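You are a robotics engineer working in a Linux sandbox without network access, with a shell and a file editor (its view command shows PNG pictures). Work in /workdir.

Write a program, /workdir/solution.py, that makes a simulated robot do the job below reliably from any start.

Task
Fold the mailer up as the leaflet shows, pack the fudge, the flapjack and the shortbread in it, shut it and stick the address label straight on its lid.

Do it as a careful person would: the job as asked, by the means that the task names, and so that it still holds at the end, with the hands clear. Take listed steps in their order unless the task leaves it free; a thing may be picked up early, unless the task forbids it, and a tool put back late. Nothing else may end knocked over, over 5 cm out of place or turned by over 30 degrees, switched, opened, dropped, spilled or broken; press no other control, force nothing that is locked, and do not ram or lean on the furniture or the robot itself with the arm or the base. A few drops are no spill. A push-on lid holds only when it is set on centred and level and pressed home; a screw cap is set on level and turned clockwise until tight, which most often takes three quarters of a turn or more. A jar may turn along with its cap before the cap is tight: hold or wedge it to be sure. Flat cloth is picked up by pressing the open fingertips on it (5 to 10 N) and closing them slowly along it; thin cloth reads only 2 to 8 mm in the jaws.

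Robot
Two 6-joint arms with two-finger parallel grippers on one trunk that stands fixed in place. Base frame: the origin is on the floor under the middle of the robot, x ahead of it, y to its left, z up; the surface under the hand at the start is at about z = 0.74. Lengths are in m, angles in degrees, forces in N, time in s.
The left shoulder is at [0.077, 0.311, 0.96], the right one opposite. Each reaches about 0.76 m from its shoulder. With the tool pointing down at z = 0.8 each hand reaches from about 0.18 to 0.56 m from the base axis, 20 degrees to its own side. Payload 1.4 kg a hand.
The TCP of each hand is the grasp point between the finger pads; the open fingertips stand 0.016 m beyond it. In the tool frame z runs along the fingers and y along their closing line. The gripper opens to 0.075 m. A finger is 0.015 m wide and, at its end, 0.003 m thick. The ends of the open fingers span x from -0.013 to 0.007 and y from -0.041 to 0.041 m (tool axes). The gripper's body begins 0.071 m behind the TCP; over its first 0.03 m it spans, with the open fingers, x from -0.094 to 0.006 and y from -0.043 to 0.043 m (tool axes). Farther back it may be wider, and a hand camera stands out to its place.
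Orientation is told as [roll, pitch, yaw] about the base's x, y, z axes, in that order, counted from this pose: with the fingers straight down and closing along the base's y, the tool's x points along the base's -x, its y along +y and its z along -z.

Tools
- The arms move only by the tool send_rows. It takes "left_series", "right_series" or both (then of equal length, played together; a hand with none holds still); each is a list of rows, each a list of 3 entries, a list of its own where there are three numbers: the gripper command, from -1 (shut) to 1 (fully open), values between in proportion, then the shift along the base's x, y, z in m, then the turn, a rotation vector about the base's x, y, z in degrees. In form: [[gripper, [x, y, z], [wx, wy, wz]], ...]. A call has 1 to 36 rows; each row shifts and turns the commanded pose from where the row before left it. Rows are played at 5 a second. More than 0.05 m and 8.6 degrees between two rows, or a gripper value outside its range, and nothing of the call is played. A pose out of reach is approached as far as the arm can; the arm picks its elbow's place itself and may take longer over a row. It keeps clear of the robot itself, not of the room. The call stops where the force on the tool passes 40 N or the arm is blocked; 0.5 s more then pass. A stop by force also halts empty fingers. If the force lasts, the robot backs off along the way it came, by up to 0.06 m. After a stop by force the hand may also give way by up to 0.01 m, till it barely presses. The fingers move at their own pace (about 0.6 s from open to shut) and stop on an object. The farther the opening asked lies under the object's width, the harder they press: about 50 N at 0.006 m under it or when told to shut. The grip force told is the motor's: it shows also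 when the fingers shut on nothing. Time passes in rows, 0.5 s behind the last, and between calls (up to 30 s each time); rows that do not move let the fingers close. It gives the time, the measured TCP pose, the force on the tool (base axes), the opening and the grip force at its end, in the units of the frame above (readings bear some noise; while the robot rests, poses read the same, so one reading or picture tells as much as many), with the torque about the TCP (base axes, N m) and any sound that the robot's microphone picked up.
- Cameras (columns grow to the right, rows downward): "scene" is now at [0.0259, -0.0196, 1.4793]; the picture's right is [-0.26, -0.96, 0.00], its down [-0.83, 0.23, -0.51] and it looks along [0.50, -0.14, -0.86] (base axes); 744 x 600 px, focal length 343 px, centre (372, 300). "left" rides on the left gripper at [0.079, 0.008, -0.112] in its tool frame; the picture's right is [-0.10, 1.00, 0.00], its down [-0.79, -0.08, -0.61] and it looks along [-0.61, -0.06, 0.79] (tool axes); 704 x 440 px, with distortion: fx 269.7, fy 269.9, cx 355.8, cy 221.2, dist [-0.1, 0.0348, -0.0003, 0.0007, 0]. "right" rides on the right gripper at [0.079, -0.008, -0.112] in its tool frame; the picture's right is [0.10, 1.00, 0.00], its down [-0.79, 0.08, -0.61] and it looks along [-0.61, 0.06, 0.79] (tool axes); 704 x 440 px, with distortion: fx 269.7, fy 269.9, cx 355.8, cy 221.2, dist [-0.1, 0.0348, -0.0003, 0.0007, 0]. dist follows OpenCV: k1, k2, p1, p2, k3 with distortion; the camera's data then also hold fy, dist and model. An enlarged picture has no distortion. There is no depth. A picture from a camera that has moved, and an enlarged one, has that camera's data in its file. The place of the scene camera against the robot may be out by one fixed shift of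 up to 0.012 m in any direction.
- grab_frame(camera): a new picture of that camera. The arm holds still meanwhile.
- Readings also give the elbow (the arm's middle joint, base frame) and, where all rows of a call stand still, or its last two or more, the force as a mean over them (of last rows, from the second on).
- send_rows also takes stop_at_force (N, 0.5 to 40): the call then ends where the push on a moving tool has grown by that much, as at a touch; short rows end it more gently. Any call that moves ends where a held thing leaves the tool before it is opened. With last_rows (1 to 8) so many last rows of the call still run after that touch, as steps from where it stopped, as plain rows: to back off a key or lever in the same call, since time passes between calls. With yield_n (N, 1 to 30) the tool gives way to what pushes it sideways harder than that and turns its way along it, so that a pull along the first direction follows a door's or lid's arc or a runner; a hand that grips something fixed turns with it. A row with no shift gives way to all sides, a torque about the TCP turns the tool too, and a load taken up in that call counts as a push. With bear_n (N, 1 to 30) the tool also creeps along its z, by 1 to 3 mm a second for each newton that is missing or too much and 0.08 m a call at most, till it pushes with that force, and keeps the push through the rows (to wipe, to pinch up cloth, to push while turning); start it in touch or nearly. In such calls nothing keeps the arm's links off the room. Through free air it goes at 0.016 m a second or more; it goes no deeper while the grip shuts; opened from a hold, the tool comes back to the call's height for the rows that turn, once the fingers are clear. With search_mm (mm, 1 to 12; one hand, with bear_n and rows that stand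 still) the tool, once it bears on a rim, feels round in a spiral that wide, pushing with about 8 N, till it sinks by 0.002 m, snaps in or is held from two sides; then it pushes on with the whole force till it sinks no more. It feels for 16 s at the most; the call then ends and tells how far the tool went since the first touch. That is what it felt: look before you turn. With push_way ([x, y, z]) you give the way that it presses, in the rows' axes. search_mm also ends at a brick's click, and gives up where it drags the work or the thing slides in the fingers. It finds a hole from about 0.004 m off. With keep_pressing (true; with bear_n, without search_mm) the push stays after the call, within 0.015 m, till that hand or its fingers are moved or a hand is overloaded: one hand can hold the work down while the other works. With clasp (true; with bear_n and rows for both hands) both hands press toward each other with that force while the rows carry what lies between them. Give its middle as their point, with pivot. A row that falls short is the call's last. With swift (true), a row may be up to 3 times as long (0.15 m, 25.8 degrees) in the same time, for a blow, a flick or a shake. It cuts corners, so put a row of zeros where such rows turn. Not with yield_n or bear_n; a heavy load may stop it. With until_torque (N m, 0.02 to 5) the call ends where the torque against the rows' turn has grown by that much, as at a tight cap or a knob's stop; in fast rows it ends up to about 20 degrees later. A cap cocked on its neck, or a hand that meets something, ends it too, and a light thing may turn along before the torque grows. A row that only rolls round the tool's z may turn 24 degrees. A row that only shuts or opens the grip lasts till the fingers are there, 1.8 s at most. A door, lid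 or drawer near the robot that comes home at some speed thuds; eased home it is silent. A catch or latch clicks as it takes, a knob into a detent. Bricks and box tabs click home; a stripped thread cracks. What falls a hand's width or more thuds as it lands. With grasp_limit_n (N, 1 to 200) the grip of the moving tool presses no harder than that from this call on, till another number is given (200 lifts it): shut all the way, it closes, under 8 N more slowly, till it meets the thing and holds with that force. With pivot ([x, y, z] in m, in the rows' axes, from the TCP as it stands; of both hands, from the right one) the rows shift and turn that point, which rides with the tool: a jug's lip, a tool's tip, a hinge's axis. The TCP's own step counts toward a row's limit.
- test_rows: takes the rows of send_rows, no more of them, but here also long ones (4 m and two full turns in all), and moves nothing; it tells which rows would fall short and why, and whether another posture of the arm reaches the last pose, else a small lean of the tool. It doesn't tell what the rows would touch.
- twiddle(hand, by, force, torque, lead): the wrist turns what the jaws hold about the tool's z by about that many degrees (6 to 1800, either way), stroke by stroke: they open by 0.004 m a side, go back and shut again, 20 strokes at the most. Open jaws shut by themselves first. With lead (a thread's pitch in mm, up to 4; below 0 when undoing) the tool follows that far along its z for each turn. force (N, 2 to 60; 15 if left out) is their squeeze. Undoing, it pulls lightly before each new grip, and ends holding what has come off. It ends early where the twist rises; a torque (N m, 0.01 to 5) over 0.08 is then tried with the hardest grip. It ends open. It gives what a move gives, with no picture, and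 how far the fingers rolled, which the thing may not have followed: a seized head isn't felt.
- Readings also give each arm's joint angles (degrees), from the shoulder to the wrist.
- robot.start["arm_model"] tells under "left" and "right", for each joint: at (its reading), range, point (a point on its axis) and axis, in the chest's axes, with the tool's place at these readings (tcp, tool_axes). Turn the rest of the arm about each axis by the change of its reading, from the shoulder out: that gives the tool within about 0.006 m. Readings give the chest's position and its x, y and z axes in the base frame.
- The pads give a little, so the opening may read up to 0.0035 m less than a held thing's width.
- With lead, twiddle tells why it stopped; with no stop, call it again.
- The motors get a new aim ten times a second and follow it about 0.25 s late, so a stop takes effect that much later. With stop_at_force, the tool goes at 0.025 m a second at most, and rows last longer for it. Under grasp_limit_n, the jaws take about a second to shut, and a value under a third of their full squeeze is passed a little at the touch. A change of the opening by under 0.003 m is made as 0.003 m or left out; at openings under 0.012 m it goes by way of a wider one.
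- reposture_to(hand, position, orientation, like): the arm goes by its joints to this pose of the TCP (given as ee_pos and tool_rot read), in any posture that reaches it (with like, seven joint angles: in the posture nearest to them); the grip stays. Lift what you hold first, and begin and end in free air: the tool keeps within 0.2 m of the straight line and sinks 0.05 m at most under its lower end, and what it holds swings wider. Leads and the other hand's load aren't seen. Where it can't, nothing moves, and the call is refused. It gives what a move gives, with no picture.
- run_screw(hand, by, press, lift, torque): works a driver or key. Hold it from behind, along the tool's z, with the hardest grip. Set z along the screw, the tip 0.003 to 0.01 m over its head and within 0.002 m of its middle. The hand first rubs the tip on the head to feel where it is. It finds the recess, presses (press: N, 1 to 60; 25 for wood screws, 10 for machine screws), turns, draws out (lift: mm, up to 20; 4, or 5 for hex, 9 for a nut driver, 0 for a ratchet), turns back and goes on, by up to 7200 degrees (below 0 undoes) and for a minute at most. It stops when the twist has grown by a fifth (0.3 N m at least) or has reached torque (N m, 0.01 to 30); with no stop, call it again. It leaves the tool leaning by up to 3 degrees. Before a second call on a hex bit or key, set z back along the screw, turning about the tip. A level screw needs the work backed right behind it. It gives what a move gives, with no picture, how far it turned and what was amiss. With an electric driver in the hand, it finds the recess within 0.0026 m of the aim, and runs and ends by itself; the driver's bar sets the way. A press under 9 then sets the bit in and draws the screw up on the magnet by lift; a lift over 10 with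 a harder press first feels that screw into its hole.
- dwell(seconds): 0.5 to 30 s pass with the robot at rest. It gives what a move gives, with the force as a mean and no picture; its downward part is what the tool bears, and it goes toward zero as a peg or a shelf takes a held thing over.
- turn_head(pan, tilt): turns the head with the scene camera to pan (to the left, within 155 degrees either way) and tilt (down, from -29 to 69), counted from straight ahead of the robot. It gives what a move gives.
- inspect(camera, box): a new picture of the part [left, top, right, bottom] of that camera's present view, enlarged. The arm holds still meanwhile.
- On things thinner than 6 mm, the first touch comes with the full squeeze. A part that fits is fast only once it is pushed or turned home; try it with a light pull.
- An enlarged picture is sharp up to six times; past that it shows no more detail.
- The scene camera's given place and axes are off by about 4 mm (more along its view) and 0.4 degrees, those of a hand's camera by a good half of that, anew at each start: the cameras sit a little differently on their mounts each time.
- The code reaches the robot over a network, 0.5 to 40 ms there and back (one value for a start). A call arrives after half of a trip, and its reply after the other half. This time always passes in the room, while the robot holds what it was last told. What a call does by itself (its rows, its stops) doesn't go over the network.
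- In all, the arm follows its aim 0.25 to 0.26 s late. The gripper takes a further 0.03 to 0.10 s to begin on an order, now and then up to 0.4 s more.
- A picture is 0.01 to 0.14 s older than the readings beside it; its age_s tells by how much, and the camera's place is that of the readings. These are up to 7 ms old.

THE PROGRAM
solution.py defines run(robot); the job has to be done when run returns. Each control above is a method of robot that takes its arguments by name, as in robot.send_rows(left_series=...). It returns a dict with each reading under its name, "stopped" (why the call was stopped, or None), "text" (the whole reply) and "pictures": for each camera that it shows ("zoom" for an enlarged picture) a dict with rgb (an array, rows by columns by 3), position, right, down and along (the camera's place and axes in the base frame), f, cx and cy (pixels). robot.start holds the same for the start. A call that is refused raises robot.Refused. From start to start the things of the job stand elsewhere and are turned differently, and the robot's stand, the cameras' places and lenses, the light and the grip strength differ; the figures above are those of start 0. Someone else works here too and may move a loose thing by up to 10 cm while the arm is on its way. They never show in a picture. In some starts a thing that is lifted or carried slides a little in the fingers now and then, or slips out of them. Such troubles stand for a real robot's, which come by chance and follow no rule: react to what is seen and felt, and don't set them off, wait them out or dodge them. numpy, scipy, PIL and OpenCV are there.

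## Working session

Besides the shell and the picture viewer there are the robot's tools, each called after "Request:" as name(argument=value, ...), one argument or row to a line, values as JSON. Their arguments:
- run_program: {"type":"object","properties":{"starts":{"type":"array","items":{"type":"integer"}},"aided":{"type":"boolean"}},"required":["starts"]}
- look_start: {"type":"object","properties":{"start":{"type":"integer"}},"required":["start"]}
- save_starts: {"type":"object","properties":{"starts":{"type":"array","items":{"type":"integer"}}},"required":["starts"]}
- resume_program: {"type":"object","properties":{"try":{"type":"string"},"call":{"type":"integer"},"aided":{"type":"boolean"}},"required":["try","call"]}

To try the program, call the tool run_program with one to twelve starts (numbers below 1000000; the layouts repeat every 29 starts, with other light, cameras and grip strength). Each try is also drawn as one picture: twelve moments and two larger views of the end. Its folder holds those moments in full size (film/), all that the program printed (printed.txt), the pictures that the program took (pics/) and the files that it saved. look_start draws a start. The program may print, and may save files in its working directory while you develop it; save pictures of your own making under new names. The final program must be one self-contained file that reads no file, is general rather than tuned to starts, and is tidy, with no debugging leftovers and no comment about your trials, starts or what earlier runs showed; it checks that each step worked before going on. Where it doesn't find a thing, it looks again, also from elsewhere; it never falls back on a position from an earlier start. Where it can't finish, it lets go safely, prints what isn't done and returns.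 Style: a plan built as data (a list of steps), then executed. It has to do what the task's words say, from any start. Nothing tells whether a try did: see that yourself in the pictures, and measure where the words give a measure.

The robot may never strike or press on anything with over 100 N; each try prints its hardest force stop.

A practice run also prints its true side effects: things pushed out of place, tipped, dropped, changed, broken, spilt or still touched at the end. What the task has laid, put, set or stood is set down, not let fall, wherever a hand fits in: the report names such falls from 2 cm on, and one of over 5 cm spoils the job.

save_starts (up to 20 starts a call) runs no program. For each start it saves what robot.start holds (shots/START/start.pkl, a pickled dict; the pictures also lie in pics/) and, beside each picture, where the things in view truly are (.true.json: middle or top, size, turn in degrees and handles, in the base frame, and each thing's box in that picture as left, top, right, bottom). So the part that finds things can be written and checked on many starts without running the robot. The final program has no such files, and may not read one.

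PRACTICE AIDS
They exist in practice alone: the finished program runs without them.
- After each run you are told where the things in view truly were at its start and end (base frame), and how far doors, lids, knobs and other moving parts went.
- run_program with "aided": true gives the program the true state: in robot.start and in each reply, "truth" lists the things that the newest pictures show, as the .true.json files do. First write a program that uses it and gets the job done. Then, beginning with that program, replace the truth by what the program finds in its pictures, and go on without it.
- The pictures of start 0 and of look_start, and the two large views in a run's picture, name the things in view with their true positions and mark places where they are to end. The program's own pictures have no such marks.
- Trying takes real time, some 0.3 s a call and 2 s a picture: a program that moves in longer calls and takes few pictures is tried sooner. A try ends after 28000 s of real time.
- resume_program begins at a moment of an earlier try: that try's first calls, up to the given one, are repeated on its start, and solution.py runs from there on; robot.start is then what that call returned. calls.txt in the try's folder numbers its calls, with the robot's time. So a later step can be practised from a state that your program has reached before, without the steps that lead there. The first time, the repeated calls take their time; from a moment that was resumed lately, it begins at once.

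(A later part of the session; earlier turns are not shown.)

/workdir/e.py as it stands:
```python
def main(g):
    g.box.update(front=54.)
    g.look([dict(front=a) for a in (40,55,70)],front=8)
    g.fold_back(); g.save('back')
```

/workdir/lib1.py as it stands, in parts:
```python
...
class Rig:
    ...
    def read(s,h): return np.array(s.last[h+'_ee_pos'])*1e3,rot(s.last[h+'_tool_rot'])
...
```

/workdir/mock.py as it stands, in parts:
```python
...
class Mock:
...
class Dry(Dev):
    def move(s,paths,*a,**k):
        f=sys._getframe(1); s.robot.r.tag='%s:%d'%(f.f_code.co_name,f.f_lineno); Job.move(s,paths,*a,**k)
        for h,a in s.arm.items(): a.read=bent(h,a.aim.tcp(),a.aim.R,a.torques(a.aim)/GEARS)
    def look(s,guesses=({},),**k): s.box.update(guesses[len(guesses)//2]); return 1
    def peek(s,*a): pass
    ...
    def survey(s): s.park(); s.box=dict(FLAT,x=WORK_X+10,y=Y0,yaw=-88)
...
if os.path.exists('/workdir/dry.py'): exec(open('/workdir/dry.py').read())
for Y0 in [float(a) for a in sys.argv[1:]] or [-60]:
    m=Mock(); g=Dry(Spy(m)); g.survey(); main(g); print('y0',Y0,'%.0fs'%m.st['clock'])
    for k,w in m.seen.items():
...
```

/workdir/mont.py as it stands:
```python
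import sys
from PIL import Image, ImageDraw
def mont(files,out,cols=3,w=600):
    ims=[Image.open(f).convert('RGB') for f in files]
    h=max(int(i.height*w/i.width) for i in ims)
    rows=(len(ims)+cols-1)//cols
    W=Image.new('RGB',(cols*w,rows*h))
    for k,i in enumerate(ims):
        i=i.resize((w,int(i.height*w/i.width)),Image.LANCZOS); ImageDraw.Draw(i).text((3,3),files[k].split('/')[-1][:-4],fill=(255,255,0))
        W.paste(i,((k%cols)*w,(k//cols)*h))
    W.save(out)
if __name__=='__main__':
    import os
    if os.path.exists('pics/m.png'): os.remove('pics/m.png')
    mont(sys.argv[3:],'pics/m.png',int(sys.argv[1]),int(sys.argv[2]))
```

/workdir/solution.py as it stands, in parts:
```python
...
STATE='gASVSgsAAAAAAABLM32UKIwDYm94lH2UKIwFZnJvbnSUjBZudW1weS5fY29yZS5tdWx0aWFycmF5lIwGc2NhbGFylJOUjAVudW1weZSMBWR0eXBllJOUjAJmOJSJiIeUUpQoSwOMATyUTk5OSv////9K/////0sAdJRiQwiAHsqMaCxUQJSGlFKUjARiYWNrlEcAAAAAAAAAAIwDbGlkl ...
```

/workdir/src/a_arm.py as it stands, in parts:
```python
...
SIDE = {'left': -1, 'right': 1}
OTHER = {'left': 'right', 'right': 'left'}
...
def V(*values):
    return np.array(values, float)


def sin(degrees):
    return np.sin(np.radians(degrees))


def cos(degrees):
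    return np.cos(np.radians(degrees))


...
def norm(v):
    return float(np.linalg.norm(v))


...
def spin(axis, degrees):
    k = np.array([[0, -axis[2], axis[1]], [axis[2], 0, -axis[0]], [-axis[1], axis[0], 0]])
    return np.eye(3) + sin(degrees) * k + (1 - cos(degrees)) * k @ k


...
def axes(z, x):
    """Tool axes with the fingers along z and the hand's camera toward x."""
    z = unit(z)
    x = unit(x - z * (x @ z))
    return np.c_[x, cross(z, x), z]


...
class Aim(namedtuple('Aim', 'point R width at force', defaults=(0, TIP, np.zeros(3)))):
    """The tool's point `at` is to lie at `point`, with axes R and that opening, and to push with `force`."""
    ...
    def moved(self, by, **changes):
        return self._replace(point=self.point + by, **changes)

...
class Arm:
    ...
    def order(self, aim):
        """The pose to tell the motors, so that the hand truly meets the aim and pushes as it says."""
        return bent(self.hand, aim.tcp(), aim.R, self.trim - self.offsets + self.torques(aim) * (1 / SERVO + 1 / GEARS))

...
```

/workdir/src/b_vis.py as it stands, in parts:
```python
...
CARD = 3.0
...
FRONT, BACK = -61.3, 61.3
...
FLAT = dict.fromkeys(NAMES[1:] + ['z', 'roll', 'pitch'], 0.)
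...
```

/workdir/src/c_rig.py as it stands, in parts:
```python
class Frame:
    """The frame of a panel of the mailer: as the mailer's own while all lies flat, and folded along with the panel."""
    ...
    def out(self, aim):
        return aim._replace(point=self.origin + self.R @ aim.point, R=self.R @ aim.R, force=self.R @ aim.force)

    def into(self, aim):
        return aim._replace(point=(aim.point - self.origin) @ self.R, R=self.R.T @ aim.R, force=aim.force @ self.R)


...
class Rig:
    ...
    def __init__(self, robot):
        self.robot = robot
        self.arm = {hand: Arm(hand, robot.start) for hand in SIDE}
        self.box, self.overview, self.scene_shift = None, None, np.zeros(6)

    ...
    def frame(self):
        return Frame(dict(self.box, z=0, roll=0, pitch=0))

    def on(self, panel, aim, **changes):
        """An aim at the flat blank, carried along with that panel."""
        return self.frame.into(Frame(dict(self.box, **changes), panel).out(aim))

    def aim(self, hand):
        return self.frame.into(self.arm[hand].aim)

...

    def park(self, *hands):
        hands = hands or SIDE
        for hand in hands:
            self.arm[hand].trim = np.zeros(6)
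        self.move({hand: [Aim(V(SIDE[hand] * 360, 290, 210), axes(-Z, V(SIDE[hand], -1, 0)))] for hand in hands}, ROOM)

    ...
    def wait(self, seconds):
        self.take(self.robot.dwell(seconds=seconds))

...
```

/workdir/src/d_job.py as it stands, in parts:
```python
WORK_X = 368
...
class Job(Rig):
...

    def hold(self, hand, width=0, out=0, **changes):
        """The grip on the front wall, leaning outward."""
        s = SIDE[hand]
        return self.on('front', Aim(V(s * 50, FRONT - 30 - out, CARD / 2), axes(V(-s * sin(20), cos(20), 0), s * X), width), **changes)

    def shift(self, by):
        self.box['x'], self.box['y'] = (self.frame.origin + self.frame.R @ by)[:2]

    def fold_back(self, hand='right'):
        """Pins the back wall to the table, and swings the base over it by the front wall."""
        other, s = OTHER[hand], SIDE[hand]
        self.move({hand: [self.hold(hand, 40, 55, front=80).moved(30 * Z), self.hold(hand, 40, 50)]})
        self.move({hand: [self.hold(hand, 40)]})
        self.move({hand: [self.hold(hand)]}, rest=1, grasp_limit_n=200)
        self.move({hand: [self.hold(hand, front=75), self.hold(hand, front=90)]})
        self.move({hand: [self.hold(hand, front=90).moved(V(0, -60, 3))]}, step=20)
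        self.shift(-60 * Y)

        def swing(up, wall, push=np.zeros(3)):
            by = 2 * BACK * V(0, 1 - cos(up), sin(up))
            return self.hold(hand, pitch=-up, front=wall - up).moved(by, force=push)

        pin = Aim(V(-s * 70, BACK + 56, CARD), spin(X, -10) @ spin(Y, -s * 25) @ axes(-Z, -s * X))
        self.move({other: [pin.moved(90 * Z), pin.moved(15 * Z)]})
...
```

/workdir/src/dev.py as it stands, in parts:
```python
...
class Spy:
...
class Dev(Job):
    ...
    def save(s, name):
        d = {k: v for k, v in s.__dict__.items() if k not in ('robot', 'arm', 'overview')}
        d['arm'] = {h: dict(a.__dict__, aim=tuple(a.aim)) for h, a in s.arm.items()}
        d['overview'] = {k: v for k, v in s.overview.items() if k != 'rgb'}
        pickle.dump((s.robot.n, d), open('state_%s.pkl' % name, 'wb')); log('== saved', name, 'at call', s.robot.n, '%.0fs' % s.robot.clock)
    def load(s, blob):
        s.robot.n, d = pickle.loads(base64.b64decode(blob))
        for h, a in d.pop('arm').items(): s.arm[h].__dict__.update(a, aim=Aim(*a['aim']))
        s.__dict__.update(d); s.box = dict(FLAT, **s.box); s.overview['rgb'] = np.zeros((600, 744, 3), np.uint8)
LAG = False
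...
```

Request:
resume_program(
  try="023_start11",
  call=51,
  aided=true,
)

```text
start 11: the program ran to its end; ended at 66 s after 3 calls; force stops 0; side effects: none; picture: runs/028_start11/film.png
truly, at the start (base frame, m): mailer middle [0.342, -0.106, 0.741], turned -85.0 degrees; fudge middle [0.335, 0.254, 0.756], turned -86.0 degrees; mailer inside top [0.346, -0.106, 0.743], turned -85.0 degrees; flapjack middle [0.422, 0.264, 0.756], turned -83.0 degrees; shortbread middle [0.508, 0.275, 0.756], turned -80.0 degrees; address label middle [0.362, -0.491, 0.815], turned -59.0 degrees; orange t-shirt middle [0.321, 0.461, 0.751], its own corners (two of the hem, then the upper outer ends) [[0.44, 0.485, 0.753], [0.438, 0.42, 0.749], [0.352, 0.391, 0.749], [0.353, 0.534, 0.751]], the middle of its top edge [0.446, 0.464, 0.748], 27% lying open; mailer front wall middle [0.246, -0.114, 0.741], turned to 0.0 degrees (shut 90.0, open 0.0); mailer right front ear middle [0.257, -0.236, 0.741], turned to -0.0 degrees (shut 90.0, open 0.0); mailer right outer wall middle [0.352, -0.239, 0.741], turned to 0.0 degrees (shut 90.0, open 0.0); mailer right wall top middle [0.355, -0.277, 0.741], turned to 0.0 degrees (shut 90.0, open 0.0); mailer back wall middle [0.438, -0.099, 0.741], turned to -0.0 degrees (shut 90.0, open 0.0); mailer right back ear middle [0.446, -0.221, 0.741], turned to 0.0 degrees (shut 90.0, open 0.0); mailer right inner wall middle [0.358, -0.314, 0.741], turned to 0.0 degrees (shut 90.0, open 0.0); mailer left front ear middle [0.237, 0.008, 0.741], turned to -0.0 degrees (shut 90.0, open 0.0); mailer left outer wall middle [0.331, 0.026, 0.741], turned to 0.0 degrees (shut 90.0, open 0.0)
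truly, at the end (base frame, m): mailer middle [0.366, -0.104, 0.742], turned -85.0 degrees; fudge middle [0.335, 0.254, 0.756], turned -86.0 degrees; mailer inside top [0.37, -0.104, 0.743], turned -85.0 degrees; flapjack middle [0.422, 0.264, 0.756], turned -83.0 degrees; shortbread middle [0.508, 0.275, 0.756], turned -80.0 degrees; address label middle [0.362, -0.491, 0.815], turned -59.0 degrees; mailer front wall middle [0.284, -0.111, 0.769], turned to 54.0 degrees (shut 90.0, open 0.0); mailer right front ear middle [0.296, -0.233, 0.768], turned to 0.0 degrees (shut 90.0, open 0.0); mailer right outer wall middle [0.377, -0.236, 0.742], turned to 0.0 degrees (shut 90.0, open 0.0); mailer right wall top middle [0.381, -0.274, 0.742], turned to 0.1 degrees (shut 90.0, open 0.0); mailer left front ear middle [0.274, 0.011, 0.768], turned to -0.0 degrees (shut 90.0, open 0.0); mailer right inner wall middle [0.384, -0.311, 0.742], turned to 0.1 degrees (shut 90.0, open 0.0); mailer back wall middle [0.461, -0.095, 0.742], turned to -0.1 degrees (shut 90.0, open 0.0); mailer right back ear middle [0.471, -0.218, 0.742], turned to 0.3 degrees (shut 90.0, open 0.0); mailer left outer wall middle [0.354, 0.029, 0.742], turned to 0.0 degrees (shut 90.0, open 0.0); orange t-shirt middle [0.321, 0.461, 0.751], its own corners (two of the hem, then the upper outer ends) [[0.44, 0.485, 0.753], [0.438, 0.42, 0.749], [0.352, 0.391, 0.749], [0.353, 0.534, 0.751]], the middle of its top edge [0.446, 0.464, 0.748], 27% lying open
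truly, parts that move: mailer front wall turns from 90 (shut) to 0 (open) degrees: 0 at the start, 0 to 54 on the way, 54 at the end; mailer right front ear turns from 90 (shut) to 0 (open) degrees: -0 at the start, -0 to -0 on the way, 0 at the end; mailer right outer wall turns from 90 (shut) to 0 (open) degrees: 0 at the start, 0 to 0 on the way, 0 at the end; mailer right wall top turns from 90 (shut) to 0 (open) degrees: 0 at the start, 0 to 0.1 on the way, 0.1 at the end; mailer back wall turns from 90 (shut) to 0 (open) degrees: -0 at the start, -0.1 to -0 on the way, -0.1 at the end; mailer right back ear turns from 90 (shut) to 0 (open) degrees: 0 at the start, 0 to 0.3 on the way, 0.3 at the end; mailer right inner wall turns from 90 (shut) to 0 (open) degrees: 0 at the start, 0 to 0.1 on the way, 0.1 at the end; mailer left front ear turns from 90 (shut) to 0 (open) degrees: -0 at the start, -0 to -0 on the way, -0 at the end
Trouble('the arm was stopped: out of reach')
```

```bash
cd /workdir; ./lg
```

```text
/workdir/runs/028_start11
52   zoom M(366 -104 1|-85 t0) front=54
   fit (357.6 -108.4|-85.2) front=54 fearR=-3 q0.65 
   fit (357.6 -108.4|-85.2) front=54 fearR=-3 q0.65 
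   fit (357.8 -108.3|-85.3) front=70 fearR=-3 q0.63 front~8.0
53 66s fold_back:668 r [-0.4  2.2  0.8][ 0.2  0.1 -0. ] F[0 3 2] w40.0/0 M(366 -104 1|-85 t0) front=54
54 66s fold_back:669 r [0. 0. 0.][0. 0. 0.] F[ 3 -2  6] w40.0/0 right hand out of reach, approached as far as the arm can: row 1 (row 1: the arm would meet the robot's body; short by 0.022 m and 0.0 degrees) M(
EXC [('run', 764), ('main', 771), ('fold_back', 669), ('move', 731), ('move', 498)] Trouble('the arm was stopped: out of reach')
064_zoom.png 065_zoom.png 
```

```bash
cd /workdir; python3 - <<'E'
s=open('/workdir/src/d_job.py').read()
s=s.replace('''        self.move({hand: [self.hold(hand, 40, 55, front=80).moved(30 * Z), self.hold(hand, 40, 50)]})
        self.move({hand: [self.hold(hand, 40)]})
        self.move({hand: [self.hold(hand)]}, rest=1, grasp_limit_n=200)
        self.move({hand: [self.hold(hand, front=75), self.hold(hand, front=90)]})
''','''        self.grip_front(hand)
''')
s=s.replace('''    def shift(self''','''    def grip_front(self, hand):
        """Takes the front wall by its faces and stands it upright."""
        angle = self.box['front']
        astride = self.hold(hand, 46, front=max(angle, 78))
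        astride = astride.moved(Y * (self.hold(hand, out=20).point - self.hold(hand, out=20, front=max(angle, 78)).point))
        self.move({hand: [astride.moved(90 * Z), astride.moved(50 * Z)]})
        self.move({hand: [astride]})
        self.move({hand: [astride._replace(width=20), self.hold(hand, front=max(angle, 78))]}, rest=1, grasp_limit_n=200)
        self.box['front'] = 90.
        self.move({hand: [self.hold(hand)]})

    def shift(self''')
open('/workdir/src/d_job.py','w').write(s)
s=open('/workdir/mock.py').read()
s=s.replace("for Y0 in [float(a) for a in sys.argv[1:]] or [-60]:\n    m=Mock(); g=Dry(Spy(m)); g.survey(); main(g);","""for Y0 in [float(a) for a in sys.argv[1:]]+[None]*bool(STATE):
    m=Mock(); g=Dry(Spy(m))
    if STATE:
        g.load(STATE)
        if Y0 is not None:
            old=g.frame; g.box.update(x=WORK_X,y=Y0,yaw=-90)
            for h,a in g.arm.items():
                if norm(old.into(a.aim).point)<200: a.aim=g.frame.out(old.into(a.aim)); a.told=a.read=a.order(a.aim)
        for h,a in g.arm.items(): m.P[h]=a.told
    else: g.survey()
    main(g);""")
open('/workdir/mock.py','w').write(s)
E
./mk 023 front; python3 mock.py -138 -15
```

```text
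resume 023_start11 51
y0 -138.0 29s
y0 -15.0 28s
y0 None 28s
```

Request:
resume_program(
  try="023_start11",
  call=51,
  aided=true,
)

```text
start 11: the program ran to its end; ended at 104 s after 18 calls; force stops 0; side effects: bakes box front is still touched; picture: runs/029_start11/film.png
truly, at the start (base frame, m): mailer middle [0.342, -0.106, 0.741], turned -85.0 degrees; fudge middle [0.335, 0.254, 0.756], turned -86.0 degrees; mailer inside top [0.346, -0.106, 0.743], turned -85.0 degrees; flapjack middle [0.422, 0.264, 0.756], turned -83.0 degrees; shortbread middle [0.508, 0.275, 0.756], turned -80.0 degrees; address label middle [0.362, -0.491, 0.815], turned -59.0 degrees; orange t-shirt middle [0.321, 0.461, 0.751], its own corners (two of the hem, then the upper outer ends) [[0.44, 0.485, 0.753], [0.438, 0.42, 0.749], [0.352, 0.391, 0.749], [0.353, 0.534, 0.751]], the middle of its top edge [0.446, 0.464, 0.748], 27% lying open; mailer front wall middle [0.246, -0.114, 0.741], turned to 0.0 degrees (shut 90.0, open 0.0); mailer right front ear middle [0.257, -0.236, 0.741], turned to -0.0 degrees (shut 90.0, open 0.0); mailer right outer wall middle [0.352, -0.239, 0.741], turned to 0.0 degrees (shut 90.0, open 0.0); mailer right wall top middle [0.355, -0.277, 0.741], turned to 0.0 degrees (shut 90.0, open 0.0); mailer back wall middle [0.438, -0.099, 0.741], turned to -0.0 degrees (shut 90.0, open 0.0); mailer right back ear middle [0.446, -0.221, 0.741], turned to 0.0 degrees (shut 90.0, open 0.0); mailer right inner wall middle [0.358, -0.314, 0.741], turned to 0.0 degrees (shut 90.0, open 0.0); mailer left front ear middle [0.237, 0.008, 0.741], turned to -0.0 degrees (shut 90.0, open 0.0); mailer left outer wall middle [0.331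, 0.026, 0.741], turned to 0.0 degrees (shut 90.0, open 0.0)
truly, at the end (base frame, m): mailer middle [0.339, -0.105, 0.741], turned -86.0 degrees; fudge middle [0.335, 0.254, 0.756], turned -86.0 degrees; mailer inside top [0.343, -0.105, 0.743], turned -86.0 degrees; flapjack middle [0.422, 0.264, 0.756], turned -83.0 degrees; shortbread middle [0.508, 0.275, 0.756], turned -80.0 degrees; address label middle [0.362, -0.491, 0.815], turned -59.0 degrees; mailer front wall middle [0.281, -0.109, 0.776], turned to 95.6 degrees (shut 90.0, open 0.0); mailer right front ear middle [0.289, -0.232, 0.775], turned to 0.0 degrees (shut 90.0, open 0.0); mailer right outer wall middle [0.347, -0.238, 0.742], turned to 0.3 degrees (shut 90.0, open 0.0); mailer right wall top middle [0.35, -0.276, 0.742], turned to 0.1 degrees (shut 90.0, open 0.0); mailer back wall middle [0.432, -0.099, 0.755], turned to 22.5 degrees (shut 90.0, open 0.0); mailer right back ear middle [0.439, -0.222, 0.754], turned to 0.4 degrees (shut 90.0, open 0.0); mailer right inner wall middle [0.352, -0.313, 0.742], turned to 0.1 degrees (shut 90.0, open 0.0); mailer left front ear middle [0.273, 0.013, 0.775], turned to -0.0 degrees (shut 90.0, open 0.0); mailer left outer wall middle [0.33, 0.027, 0.742], turned to 0.5 degrees (shut 90.0, open 0.0); mailer left back ear middle [0.423, 0.023, 0.754], turned to 0.5 degrees (shut 90.0, open 0.0)
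truly, parts that move: mailer front wall turns from 90 (shut) to 0 (open) degrees: 0 at the start, 0 to 95.6 on the way, 95.6 at the end; mailer right front ear turns from 90 (shut) to 0 (open) degrees: -0 at the start, -0 to -0 on the way, 0 at the end; mailer right outer wall turns from 90 (shut) to 0 (open) degrees: 0 at the start, 0 to 0.4 on the way, 0.3 at the end; mailer right wall top turns from 90 (shut) to 0 (open) degrees: 0 at the start, 0 to 0.1 on the way, 0.1 at the end; mailer back wall turns from 90 (shut) to 0 (open) degrees: -0 at the start, -0.1 to 59.9 on the way, 22.5 at the end; mailer right back ear turns from 90 (shut) to 0 (open) degrees: 0 at the start, 0 to 0.4 on the way, 0.4 at the end; mailer right inner wall turns from 90 (shut) to 0 (open) degrees: 0 at the start, 0 to 0.1 on the way, 0.1 at the end; mailer left front ear turns from 90 (shut) to 0 (open) degrees: -0 at the start, -0 to -0 on the way, -0 at the end
```

```bash
cd /workdir; ./lg
```

```text
/workdir/runs/029_start11
52   zoom M(366 -104 1|-85 t0) front=54
   fit (357.7 -108.4|-85.2) front=54 fearR=-3 q0.65 
   fit (357.7 -108.4|-85.2) front=54 fearR=-3 q0.65 
   fit (357.8 -108.3|-85.3) front=70 fearR=-3 q0.63 front~8.0
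53 66s grip_front:667 r [3.2 2.4 2.8][ 0.3 -0.3 -0.3] F[ 1 -1  4] w46.0/0 M(366 -104 1|-85 t0) front=54
54 66s grip_front:668 r [0.9 4.6 3.6][ 0.5 -0.2 -0.2] F[2 1 6] w46.0/0 M(366 -104 1|-85 t0) front=54
55 68s grip_front:669 r [-1.8  1.9  7.2][ 0.5  0.1 -0. ] F[-1 -5  8] w2.1/53 M(369 -100 0|-85 t0) front=77
56 69s grip_front:671 r [-1.4  2.8  7.4][ 1.   0.4 -0. ] F[  0 -10   7] w2.1/53 M(369 -100 1|-85 t0) front=89
57 70s fold_back:680 r [-3.2 18.6  4.9][3.6 0.3 0.6] F[-1  4  1] w2.1/53 M(328 -103 1|-85 t0) front=86
58 74s fold_back:688 l [-0.8  1.3  4. ][ 0.1 -0.   0.1] F[1 1 2] w0.0/40 M(328 -103 0|-85 t0) front=86
59 75s fold_back:689 l [-1.7  0.8  2.3][0.1 0.2 0. ] F[-5 -6 15] w0.0/41 M(328 -103 1|-85 t0) front=86
60 78s fold_back:690 r [  4.8 -16.6  -8.3][-3.8 -0.7  2. ] F[ 1 -6  3] w2.3/53 M(364 -104 54|-82 t60) front=44 back=60
61   zoom M(364 -104 54|-82 t60) front=44 back=60
62 81s fold_back:692 l [-0.7  2.3 -0.4][ 0.3 -0.1  0.3] F[3 4 0] w0.0/41 M(393 -100 57|-82 t49) front=51
63 83s fold_back:693 r [ -0.7 -11.5  -9.5][-3.2 -0.4  0.7] F[ 1 -8  2] w2.1/53 M(499 -87 30|-84 t28) front=77 back=28
64 wait 12 M(499 -87 30|-84 t28) front=77 back=28
65   zoom M(499 -87 30|-84 t28) front=77 back=28
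66 100s fold_back:696 r [-1.   6.4  7.2][0.8 0.3 0.1] F[ 1  1 10] w2.1/53 M(314 -107 0|-85 t0) front=89 back=23
67 102s fold_back:698 r [  1.  -23.5   6.8][-5.4  0.1 -1.2] F[ 1 -5 10] w2.1/53 M(339 -106 0|-86 t0) front=96 back=22
69   zoom M(339 -105 0|-86 t0) front=96 back=22
   fit (331.7 -109.9|-86.8) front=93 back=49 lid=6 fearR=-3 bearL=-5 q0.51 lid~1.7 bearL~2.4 bearR~5.0
== saved back at call 69 104s
064_zoom.png 065_zoom.png 076_zoom.png 082_zoom.png 087_zoom.png 
```

```bash
cd /workdir; python3 - <<'E'
s=open('/workdir/src/c_rig.py').read()
s=s.replace('''    def park(self''','''    def insist(self, hand, way, within=3, most=8):
        """Pushes harder, or less hard, along that way till the hand is level with its aim."""
        extra = 0
        for _ in range(4):
            short = (self.aim(hand).point - self.now(hand).point) @ way
            more = np.clip(extra + short * (.25 + .25 * way[2] ** 2), -most, most) - extra
            if abs(short) < within or abs(more) < .3:
                break
            extra += more
            self.move({hand: [self.aim(hand)._replace(force=self.aim(hand).force + more * way)]}, rest=1)
        return abs(short) < within

    def attach(self, hand, panel):
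        """Notes where the jaws have shut on an upright panel, and that the panel now lies between them."""
        held = Frame(self.box, panel)
        normal, now = held.R[:, 2] * V(1, 1, 0), self.arm[hand].now()
        self.shift(normal * (held.into(now).point[2] - CARD / 2) / (normal @ normal) @ self.frame.R)
        self.grips[hand] = panel, Frame(self.box, panel).into(now._replace(R=self.arm[hand].aim.R))

    def carry(self, hand, **changes):
        return self.on(*self.grips[hand], **changes)

    def shift(self, by):
        self.box['x'], self.box['y'] = (self.frame.origin + self.frame.R @ by)[:2]

    def park(self''')
s=s.replace("self.box, self.overview, self.scene_shift = None, None, np.zeros(6)","self.box, self.overview, self.scene_shift, self.grips = None, None, np.zeros(6), {}")
open('/workdir/src/c_rig.py','w').write(s)
s=open('/workdir/src/d_job.py').read()
s=s[:s.index("    def hold(self")]
s+='''    def grip_front(self, hand):
        """Takes the front wall by its faces and stands it upright."""
        s, angle = SIDE[hand], self.box['front']
        grip = Aim(V(s * 50, FRONT - 28, CARD / 2), axes(V(-s * sin(20), cos(20), 0), s * X))
        self.box['front'] = max(angle, 78)
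        shut = self.on('front', grip)
        astride = shut.moved(48 * (cos(self.box['front']) - cos(angle)) * Y, width=46)
        self.move({hand: [astride.moved(90 * Z), astride.moved(50 * Z)]})
        self.move({hand: [astride]})
        self.move({hand: [astride._replace(width=20), shut]}, rest=1, grasp_limit_n=200)
        self.attach(hand, 'front')
        self.box['front'] = 90.
        self.move({hand: [self.carry(hand)]})

    def slide(self, hand, by):
        """Draws the mailer over the table by its front wall."""
        start = self.carry(hand)
        self.move({hand: [start.moved(8 * Z), start.moved(by + 8 * Z), start.moved(by)]}, step=25, rest=1)
        self.shift((self.now(hand).point - start.point) * V(1, 1, 0))

    def fold_back(self, hand='right'):
        """Pins the back wall to the table, and swings the base over it by the front wall."""
        other, s = OTHER[hand], SIDE[hand]
        self.grip_front(hand)
        self.slide(hand, (308 - self.box['x']) * Y)

        def swing(up, wall, across, along):
            force = across * V(0, sin(up), cos(up)) + along * V(0, cos(up), -sin(up))
            return self.carry(hand, pitch=-up, front=wall - up).moved(2 * BACK * V(0, 1 - cos(up), sin(up)), force=force)

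        pin = Aim(V(-s * 70, BACK + 56, CARD), spin(X, -12) @ spin(Y, -s * 25) @ axes(-Z, -s * X))
        self.move({other: [pin.moved(90 * Z), pin.moved(15 * Z)]})
        self.move({other: [pin, pin._replace(force=-14 * Z)]}, step=8, rest=1)
        self.move({hand: [swing(up, 90 + up / 8, 2 + up / 35, 1) for up in (15, 30, 45, 60, 75, 90)]}, step=20, rest=1)
        self.insist(hand, Y)
        across = self.aim(hand).force[1]
        self.move({hand: [swing(90, 101, across, 12)]}, rest=1)
        self.peek()
        self.move({other: [pin, pin.moved(V(-s * 20, 10, 30)), pin.moved(V(-s * 120, 10, 130))]})
        self.move({hand: [swing(up, 102, across, along) for up, along in ((102, 10), (115, 7), (130, 5), (142, 4))]}, step=20, rest=1)
        self.insist(hand, V(0, sin(142), cos(142)))
        self.wait(12)
        self.peek()
        self.move({hand: [swing(up, 90 + up / 12, across, along) for up, across, along in ((125, 2.5, 3), (105, 1.5, 3), (85, 0, 2), (60, 0, 0), (40, 0, 0), (20, 0, 0), (0, 0, 0))]}, step=20, rest=1)
        self.box.update(back=85.)
        self.slide(hand, (WORK_X - self.box['x']) * Y)
        self.park(other)
        self.look(back=6, lid=3, front=3, bearL=5, bearR=5)


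'''
open('/workdir/src/d_job.py','w').write(s)
E
./mk 023 front; python3 mock.py -138 -15
```

```text
resume 023_start11 51
y0 -138.0 37s
   fold_back:713 {'l reach': 7}
y0 -15.0 33s
y0 None 37s
```

Request:
resume_program(
  try="023_start11",
  call=51,
  aided=true,
)

```text
start 11: the program ran to its end; ended at 107 s after 20 calls; force stops 0; side effects: bakes box front is still touched; picture: runs/030_start11/film.png
truly, at the start (base frame, m): mailer middle [0.342, -0.106, 0.741], turned -85.0 degrees; fudge middle [0.335, 0.254, 0.756], turned -86.0 degrees; mailer inside top [0.346, -0.106, 0.743], turned -85.0 degrees; flapjack middle [0.422, 0.264, 0.756], turned -83.0 degrees; shortbread middle [0.508, 0.275, 0.756], turned -80.0 degrees; address label middle [0.362, -0.491, 0.815], turned -59.0 degrees; orange t-shirt middle [0.321, 0.461, 0.751], its own corners (two of the hem, then the upper outer ends) [[0.44, 0.485, 0.753], [0.438, 0.42, 0.749], [0.352, 0.391, 0.749], [0.353, 0.534, 0.751]], the middle of its top edge [0.446, 0.464, 0.748], 27% lying open; mailer front wall middle [0.246, -0.114, 0.741], turned to 0.0 degrees (shut 90.0, open 0.0); mailer right front ear middle [0.257, -0.236, 0.741], turned to -0.0 degrees (shut 90.0, open 0.0); mailer right outer wall middle [0.352, -0.239, 0.741], turned to 0.0 degrees (shut 90.0, open 0.0); mailer right wall top middle [0.355, -0.277, 0.741], turned to 0.0 degrees (shut 90.0, open 0.0); mailer back wall middle [0.438, -0.099, 0.741], turned to -0.0 degrees (shut 90.0, open 0.0); mailer right back ear middle [0.446, -0.221, 0.741], turned to 0.0 degrees (shut 90.0, open 0.0); mailer right inner wall middle [0.358, -0.314, 0.741], turned to 0.0 degrees (shut 90.0, open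 0.0); mailer left front ear middle [0.237, 0.008, 0.741], turned to -0.0 degrees (shut 90.0, open 0.0); mailer left outer wall middle [0.331, 0.026, 0.741], turned to 0.0 degrees (shut 90.0, open 0.0)
truly, at the end (base frame, m): mailer middle [0.38, -0.097, 0.743], turned -85.0 degrees; fudge middle [0.335, 0.254, 0.756], turned -86.0 degrees; mailer inside top [0.384, -0.097, 0.744], turned -85.0 degrees; flapjack middle [0.422, 0.264, 0.756], turned -83.0 degrees; shortbread middle [0.508, 0.275, 0.756], turned -80.0 degrees; address label middle [0.362, -0.491, 0.815], turned -59.0 degrees; mailer front wall middle [0.318, -0.103, 0.779], turned to 87.3 degrees (shut 90.0, open 0.0); mailer right front ear middle [0.33, -0.225, 0.777], turned to 0.0 degrees (shut 90.0, open 0.0); mailer right outer wall middle [0.393, -0.23, 0.743], turned to 0.5 degrees (shut 90.0, open 0.0); mailer right wall top middle [0.396, -0.267, 0.743], turned to 0.1 degrees (shut 90.0, open 0.0); mailer back wall middle [0.457, -0.09, 0.773], turned to 64.7 degrees (shut 90.0, open 0.0); mailer right back ear middle [0.468, -0.212, 0.771], turned to 0.1 degrees (shut 90.0, open 0.0); mailer right inner wall middle [0.4, -0.305, 0.744], turned to 0.1 degrees (shut 90.0, open 0.0); mailer left front ear middle [0.307, 0.019, 0.778], turned to -0.0 degrees (shut 90.0, open 0.0); mailer right lid wing middle [0.51, -0.199, 0.857], turned to 0.2 degrees (shut 90.0, open 0.0); mailer lid middle [0.499, -0.087, 0.857], turned to -0.0 degrees (shut 90.0, open 0.0)
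truly, parts that move: mailer front wall turns from 90 (shut) to 0 (open) degrees: 0 at the start, -39 to 88.3 on the way, 87.3 at the end; mailer right front ear turns from 90 (shut) to 0 (open) degrees: -0 at the start, -0 to -0 on the way, 0 at the end; mailer right outer wall turns from 90 (shut) to 0 (open) degrees: 0 at the start, -2 to 0.5 on the way, 0.5 at the end; mailer right wall top turns from 90 (shut) to 0 (open) degrees: 0 at the start, 0 to 0.1 on the way, 0.1 at the end; mailer back wall turns from 90 (shut) to 0 (open) degrees: -0 at the start, -0.1 to 85.7 on the way, 64.7 at the end; mailer right back ear turns from 90 (shut) to 0 (open) degrees: 0 at the start, 0 to 0.3 on the way, 0.1 at the end; mailer right inner wall turns from 90 (shut) to 0 (open) degrees: 0 at the start, 0 to 0.1 on the way, 0.1 at the end; mailer left front ear turns from 90 (shut) to 0 (open) degrees: -0 at the start, -0 to -0 on the way, -0 at the end
PicklingError("Can't pickle <class '<run_path>.Aim'>: import of module '<run_path>' failed")
```

```bash
cd /workdir; ./lg
```

```text
/workdir/runs/030_start11
52   zoom M(366 -104 1|-85 t0) front=54
   fit (357.6 -108.4|-85.2) front=54 fearR=-3 q0.65 
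   fit (357.6 -108.4|-85.2) front=54 fearR=-3 q0.65 
   fit (357.8 -108.3|-85.3) front=70 fearR=-3 q0.63 front~8.0
53 66s grip_front:689 r [2.1 2.2 2.3][ 0.3  0.  -0.2] F[ 2 -4  2] w46.0/0 M(366 -104 1|-85 t0) front=54
54 66s grip_front:690 r [-0.6  3.8  3. ][ 0.4  0.  -0.1] F[1 0 4] w46.0/0 M(366 -104 1|-85 t0) front=54
55 68s grip_front:691 r [-2.9  2.1  6.3][0.8 0.1 0.1] F[-1 -5  7] w2.1/53 M(369 -100 0|-85 t0) front=77
56 69s grip_front:694 r [ 0.2 -0.   2.4][0.4 0.1 0.2] F[ 0 -3  2] w2.1/53 M(369 -100 2|-85 t1) front=88
57 70s slide:699 r [-1.2  6.   2.7][1.4 0.2 0.3] F[ 4 -7  3] w2.1/53 M(324 -104 2|-85 t1) front=87
58 74s fold_back:713 l [-2.   2.4  4.6][0.3 0.2 0.3] F[3 4 2] w0.0/40 M(324 -104 2|-85 t1) front=87
59 76s fold_back:714 l [-2.6  2.2  2.6][0.2 0.5 0.2] F[ 5  6 13] w0.0/41 M(324 -104 2|-85 t1) front=87
60 79s fold_back:715 r [ 4.5 -5.   1.8][-0.3 -0.8  1.6] F[ 1 -8  0] w2.1/53 M(383 -102 63|-82 t83) front=19 back=82
61 80s insist:521 r [ 4.8 -1.1  2.3][ 0.2 -0.7  1.6] F[ 1 -2  1] w2.1/53 M(385 -102 63|-82 t85) front=16 back=84
62 81s fold_back:718 r [ 6.7  0.3 -0.1][ 0.1 -0.7  1.6] F[ 0  1 11] w2.3/53 M(386 -102 62|-82 t86) front=15 back=86
63   zoom M(386 -102 62|-82 t86) front=15 back=86
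64 83s fold_back:720 l [ 1.6  1.2 -0.4][0.  0.1 0.2] F[ 6 10  0] w0.0/40 M(386 -102 62|-82 t86) front=16
65 85s fold_back:721 r [2.5 3.9 6.8][ 1.3 -0.4  0.9] F[ 1 -6  6] w2.1/53 M(434 -96 43|-84 t140) front=-39 outerL=-2 outerR=-2 lid=3
66 wait 12 M(434 -96 43|-84 t140) front=-39 outerL=-2 outerR=-2 lid=3
67   zoom M(434 -96 43|-84 t140) front=-39 outerL=-2 outerR=-2 lid=3
68 103s fold_back:725 r [0.6 4.8 3.7][0.5 0.1 0. ] F[0 0 2] w2.1/53 M(328 -104 2|-85 t1) front=88 back=65
69 104s slide:699 r [0.5 4.1 3.5][ 0.8 -0.1  0.4] F[-2  4  0] w2.1/53 M(380 -97 2|-85 t1) front=87 back=65
71   zoom M(380 -97 2|-85 t1) front=87 back=65
   fit (373.8 -102.0|-84.9) front=88 back=65 lid=-3 fearR=-3 q0.63 bearL~1.8 bearR~5.0
EXC [('run', 800), ('main', 807), ('save', 790)] PicklingError("Can't pickle <class '<run_path>.Aim'>: import of module '<run_path>' failed")
064_zoom.png 065_zoom.png 079_zoom.png 085_zoom.png 090_zoom.png 
```

```bash
cd /workdir; python3 mont.py 3 520 runs/030_start11/pics/079_zoom.png runs/030_start11/pics/085_zoom.png runs/030_start11/pics/090_zoom.png
```

```text
(no output)
```

View /workdir/pics/m.png

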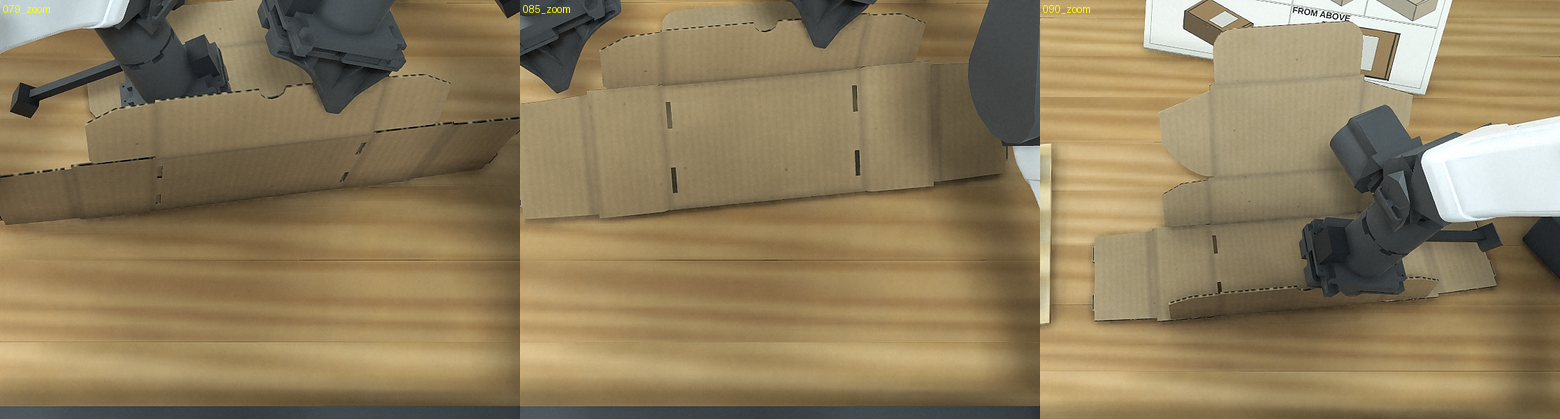

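```bash
cd /workdir
python3 - <<'E'
s=open('/workdir/src/d_job.py').read()
a=s.index("        self.move({hand: [swing(up, 102, across, along) for"); b=s.index("        self.box.update(back=85.)")
s=s[:a]+'''        self.move({hand: [swing(up, 102, across, along) for up, along in ((102, 10), (115, 7), (128, 5))]}, step=20, rest=1)
        self.move({hand: [swing(up, 108, across, along).moved(2 * BACK * (cos(up) - cos(128)) * Y) for up, along in ((140, 3), (152, 3), (165, 3))]}, step=20, rest=1)
        self.insist(hand, -Z)
        self.wait(12)
        self.peek()
        self.move({hand: [swing(up, 108, 3, 0).moved(2 * BACK * (cos(up) - cos(128)) * Y) for up in (152, 140, 128)]}, step=20, rest=1)
        for up, across, along in ((105, 1, 1), (85, 0, 0), (60, 0, 0), (30, 0, 0), (0, 0, 0)):
            self.move({hand: [swing(up, 90 + up / 12, across, along)]}, step=20)
            self.peek()
'''+s[b:]
s=s.replace("swing(up, 90 + up / 8, 2 + up / 35, 1) for up in (15, 30, 45, 60, 75, 90)","swing(up, 90 + up / 8, 2 + up / 30, 1) for up in (15, 30, 45, 60, 75, 93)").replace("swing(90, 101,","swing(93, 101,")
open('/workdir/src/d_job.py','w').write(s)
s=open('/workdir/src/dev.py').read()
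s=s.replace("        d['overview'] =","        d['grips'] = {h: (p, tuple(a)) for h, (p, a) in s.grips.items()}\n        d['overview'] =")
s=s.replace("s.box = dict(FLAT, **s.box); ","s.box = dict(FLAT, **s.box); s.grips = {h: (p, Aim(*a)) for h, (p, a) in s.grips.items()}; ")
open('/workdir/src/dev.py','w').write(s)
E
./mk 023 front; python3 mock.py -138 -15
```

```text
resume 023_start11 51
y0 -138.0 38s
   fold_back:713 {'l reach': 7}
   fold_back:726 {'r j4': 7}
y0 -15.0 37s
   fold_back:726 {'r j4': 3}
y0 None 37s
   fold_back:726 {'r j4': 3}
```

Request:
resume_program(
  try="023_start11",
  call=51,
  aided=true,
)

```text
start 11: the program ran to its end; ended at 102 s after 20 calls; force stops 0; side effects: bakes box front is still touched; picture: runs/031_start11/film.png
truly, at the start (base frame, m): mailer middle [0.342, -0.106, 0.741], turned -85.0 degrees; fudge middle [0.335, 0.254, 0.756], turned -86.0 degrees; mailer inside top [0.346, -0.106, 0.743], turned -85.0 degrees; flapjack middle [0.422, 0.264, 0.756], turned -83.0 degrees; shortbread middle [0.508, 0.275, 0.756], turned -80.0 degrees; address label middle [0.362, -0.491, 0.815], turned -59.0 degrees; orange t-shirt middle [0.321, 0.461, 0.751], its own corners (two of the hem, then the upper outer ends) [[0.44, 0.485, 0.753], [0.438, 0.42, 0.749], [0.352, 0.391, 0.749], [0.353, 0.534, 0.751]], the middle of its top edge [0.446, 0.464, 0.748], 27% lying open; mailer front wall middle [0.246, -0.114, 0.741], turned to 0.0 degrees (shut 90.0, open 0.0); mailer right front ear middle [0.257, -0.236, 0.741], turned to -0.0 degrees (shut 90.0, open 0.0); mailer right outer wall middle [0.352, -0.239, 0.741], turned to 0.0 degrees (shut 90.0, open 0.0); mailer right wall top middle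 [0.355, -0.277, 0.741], turned to 0.0 degrees (shut 90.0, open 0.0); mailer back wall middle [0.438, -0.099, 0.741], turned to -0.0 degrees (shut 90.0, open 0.0); mailer right back ear middle [0.446, -0.221, 0.741], turned to 0.0 degrees (shut 90.0, open 0.0); mailer right inner wall middle [0.358, -0.314, 0.741], turned to 0.0 degrees (shut 90.0, open 0.0); mailer left front ear middle [0.237, 0.008, 0.741], turned to -0.0 degrees (shut 90.0, open 0.0); mailer left outer wall middle [0.331, 0.026, 0.741], turned to 0.0 degrees (shut 90.0, open 0.0)
truly, at the end (base frame, m): mailer middle [0.418, -0.093, 0.799], turned -85.0 degrees; fudge middle [0.335, 0.254, 0.756], turned -86.0 degrees; mailer inside top [0.415, -0.093, 0.797], turned -85.0 degrees; flapjack middle [0.422, 0.264, 0.756], turned -83.0 degrees; shortbread middle [0.508, 0.275, 0.756], turned -80.0 degrees; address label middle [0.362, -0.491, 0.815], turned -59.0 degrees; mailer front wall middle [0.486, -0.087, 0.846], turned to -63.0 degrees (shut 90.0, open 0.0); mailer right front ear middle [0.497, -0.209, 0.844], turned to 1.3 degrees (shut 90.0, open 0.0); mailer left front ear middle [0.475, 0.035, 0.847], turned to 0.9 degrees (shut 90.0, open 0.0); mailer left inner wall middle [0.4, 0.114, 0.802], turned to 0.1 degrees (shut 90.0, open 0.0); mailer left wall top middle [0.403, 0.077, 0.802], turned to 0.1 degrees (shut 90.0, open 0.0); mailer left outer wall middle [0.407, 0.04, 0.801], turned to -0.4 degrees (shut 90.0, open 0.0); mailer right outer wall middle [0.43, -0.225, 0.798], turned to -0.4 degrees (shut 90.0, open 0.0); mailer right lid wing middle [0.483, -0.2, 0.742], turned to 0.7 degrees (shut 90.0, open 0.0); mailer lid middle [0.473, -0.087, 0.743], turned to 37.9 degrees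 (shut 90.0, open 0.0); mailer right wall top middle [0.433, -0.263, 0.797], turned to 0.1 degrees (shut 90.0, open 0.0)
truly, parts that move: mailer front wall turns from 90 (shut) to 0 (open) degrees: 0 at the start, -97.7 to 88 on the way, -63 at the end; mailer right front ear turns from 90 (shut) to 0 (open) degrees: -0 at the start, -0 to 1.8 on the way, 1.3 at the end; mailer right outer wall turns from 90 (shut) to 0 (open) degrees: 0 at the start, -3.1 to 0.2 on the way, -0.4 at the end; mailer right wall top turns from 90 (shut) to 0 (open) degrees: 0 at the start, 0 to 0.1 on the way, 0.1 at the end; mailer back wall turns from 90 (shut) to 0 (open) degrees: -0 at the start, -0.1 to 139.2 on the way, 139.2 at the end; mailer right back ear turns from 90 (shut) to 0 (open) degrees: 0 at the start, 0 to 0.3 on the way, 0.3 at the end; mailer right inner wall turns from 90 (shut) to 0 (open) degrees: 0 at the start, 0 to 0.1 on the way, 0.1 at the end; mailer left front ear turns from 90 (shut) to 0 (open) degrees: -0 at the start, -0 to 0.9 on the way, 0.9 at the end
Trouble('the arm was stopped: out of reach')
```

```bash
cd /workdir; ./lg 26
```

```text
/workdir/runs/031_start11
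52   zoom M(366 -104 1|-85 t0) front=54
   fit (357.6 -108.4|-85.2) front=54 fearR=-3 q0.65 
   fit (357.6 -108.4|-85.2) front=54 fearR=-3 q0.65 
   fit (357.8 -108.3|-85.3) front=70 fearR=-3 q0.63 front~8.0
53 65s grip_front:689 r [3.  2.2 2.3][ 0.2 -0.2 -0.4] F[ 0 -1  2] w46.0/0 M(366 -104 1|-85 t0) front=54
54 66s grip_front:690 r [0.4 4.1 3.4][ 0.5 -0.1 -0.2] F[2 1 4] w46.0/0 M(366 -104 1|-85 t0) front=54
55 68s grip_front:691 r [-1.5  2.2  4.8][ 0.7 -0.   0.3] F[ 1 -5  6] w2.1/53 M(369 -100 0|-85 t0) front=77
56 69s grip_front:694 r [0.3 0.  2.3][0.7 0.1 0.1] F[ -1 -10   2] w2.1/53 M(369 -100 2|-85 t1) front=88
57 70s slide:699 r [-0.5  5.7  3. ][1.4 0.3 0.2] F[ 1 -1  2] w2.1/53 M(324 -105 2|-85 t1) front=87
58 74s fold_back:713 l [-0.5  1.7  4.7][0.2 0.1 0.3] F[0 0 2] w0.0/40 M(324 -105 2|-85 t1) front=87
59 76s fold_back:714 l [-2.4  1.6  2.3][0.1 0.4 0.2] F[-2 -2 14] w0.0/41 M(323 -105 2|-85 t1) front=87
60 79s fold_back:715 r [ 4.2 -1.   1.7][ 0.4 -0.3  1.5] F[ 1 -7 -1] w2.1/53 M(387 -102 63|-83 t89) front=13 back=88
61 80s fold_back:718 r [ 5.2 -1.9 -0.1][-0.3 -0.6  1.5] F[ 0  1 12] w2.1/53 M(386 -102 62|-83 t88) front=14 back=88
62   zoom M(386 -102 62|-83 t88) front=14 back=88
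63 82s fold_back:720 l [-0.2  2.9 -1.4][0.1 0.1 0.1] F[3 5 1] w0.0/42 M(386 -102 62|-83 t88) front=14
64 84s fold_back:721 r [2.1 4.5 4.2][ 1.6 -0.3  1. ] F[ 0 -1  7] w2.1/53 M(425 -97 51|-83 t125) front=-24
65 85s fold_back:722 r [-0.8 42.2 35.8][11.5  0.5  1.2] F[ 0  5 17] w2.1/53 M(449 -94 45|-83 t157) front=-61 fearR=2 outerL=-2 outerR=-3 lid=17
66 86s insist:521 r [  2.    5.7 -18.8][ 1.1 -0.1  0.9] F[ 0 -4  5] w2.1/52 M(408 -100 38|-84 t156) front=-98 lid=65 back=139
67 87s insist:521 r [ 1.1 -8.5 -5.1][-2.2  0.3 -0.4] F[-3 17  2] w2.1/53 M(388 -99 42|-85 t165) front=-84 lid=56
68 88s insist:521 r [  0.5 -10.    1.1][-2.5  0.1 -0.3] F[0 4 2] w2.1/53 M(385 -100 44|-85 t170) front=-79 lid=52
69 wait 12 M(385 -100 44|-85 t170) front=-79 lid=52
70   zoom M(385 -100 44|-85 t170) front=-79 lid=52
71 102s fold_back:726 r [0. 0. 0.][0. 0. 0.] F[ 0 -9 -2] w2.1/53 right hand out of reach, approached as far as the arm can: row 5 (row 5: joint 4 at its end (1 is at the shoulder); short by 0.019 m and 0.0 degr
EXC [('run', 805), ('main', 812), ('fold_back', 726), ('move', 771), ('move', 498)] Trouble('the arm was stopped: out of reach')
064_zoom.png 065_zoom.png 078_zoom.png 088_zoom.png 
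```

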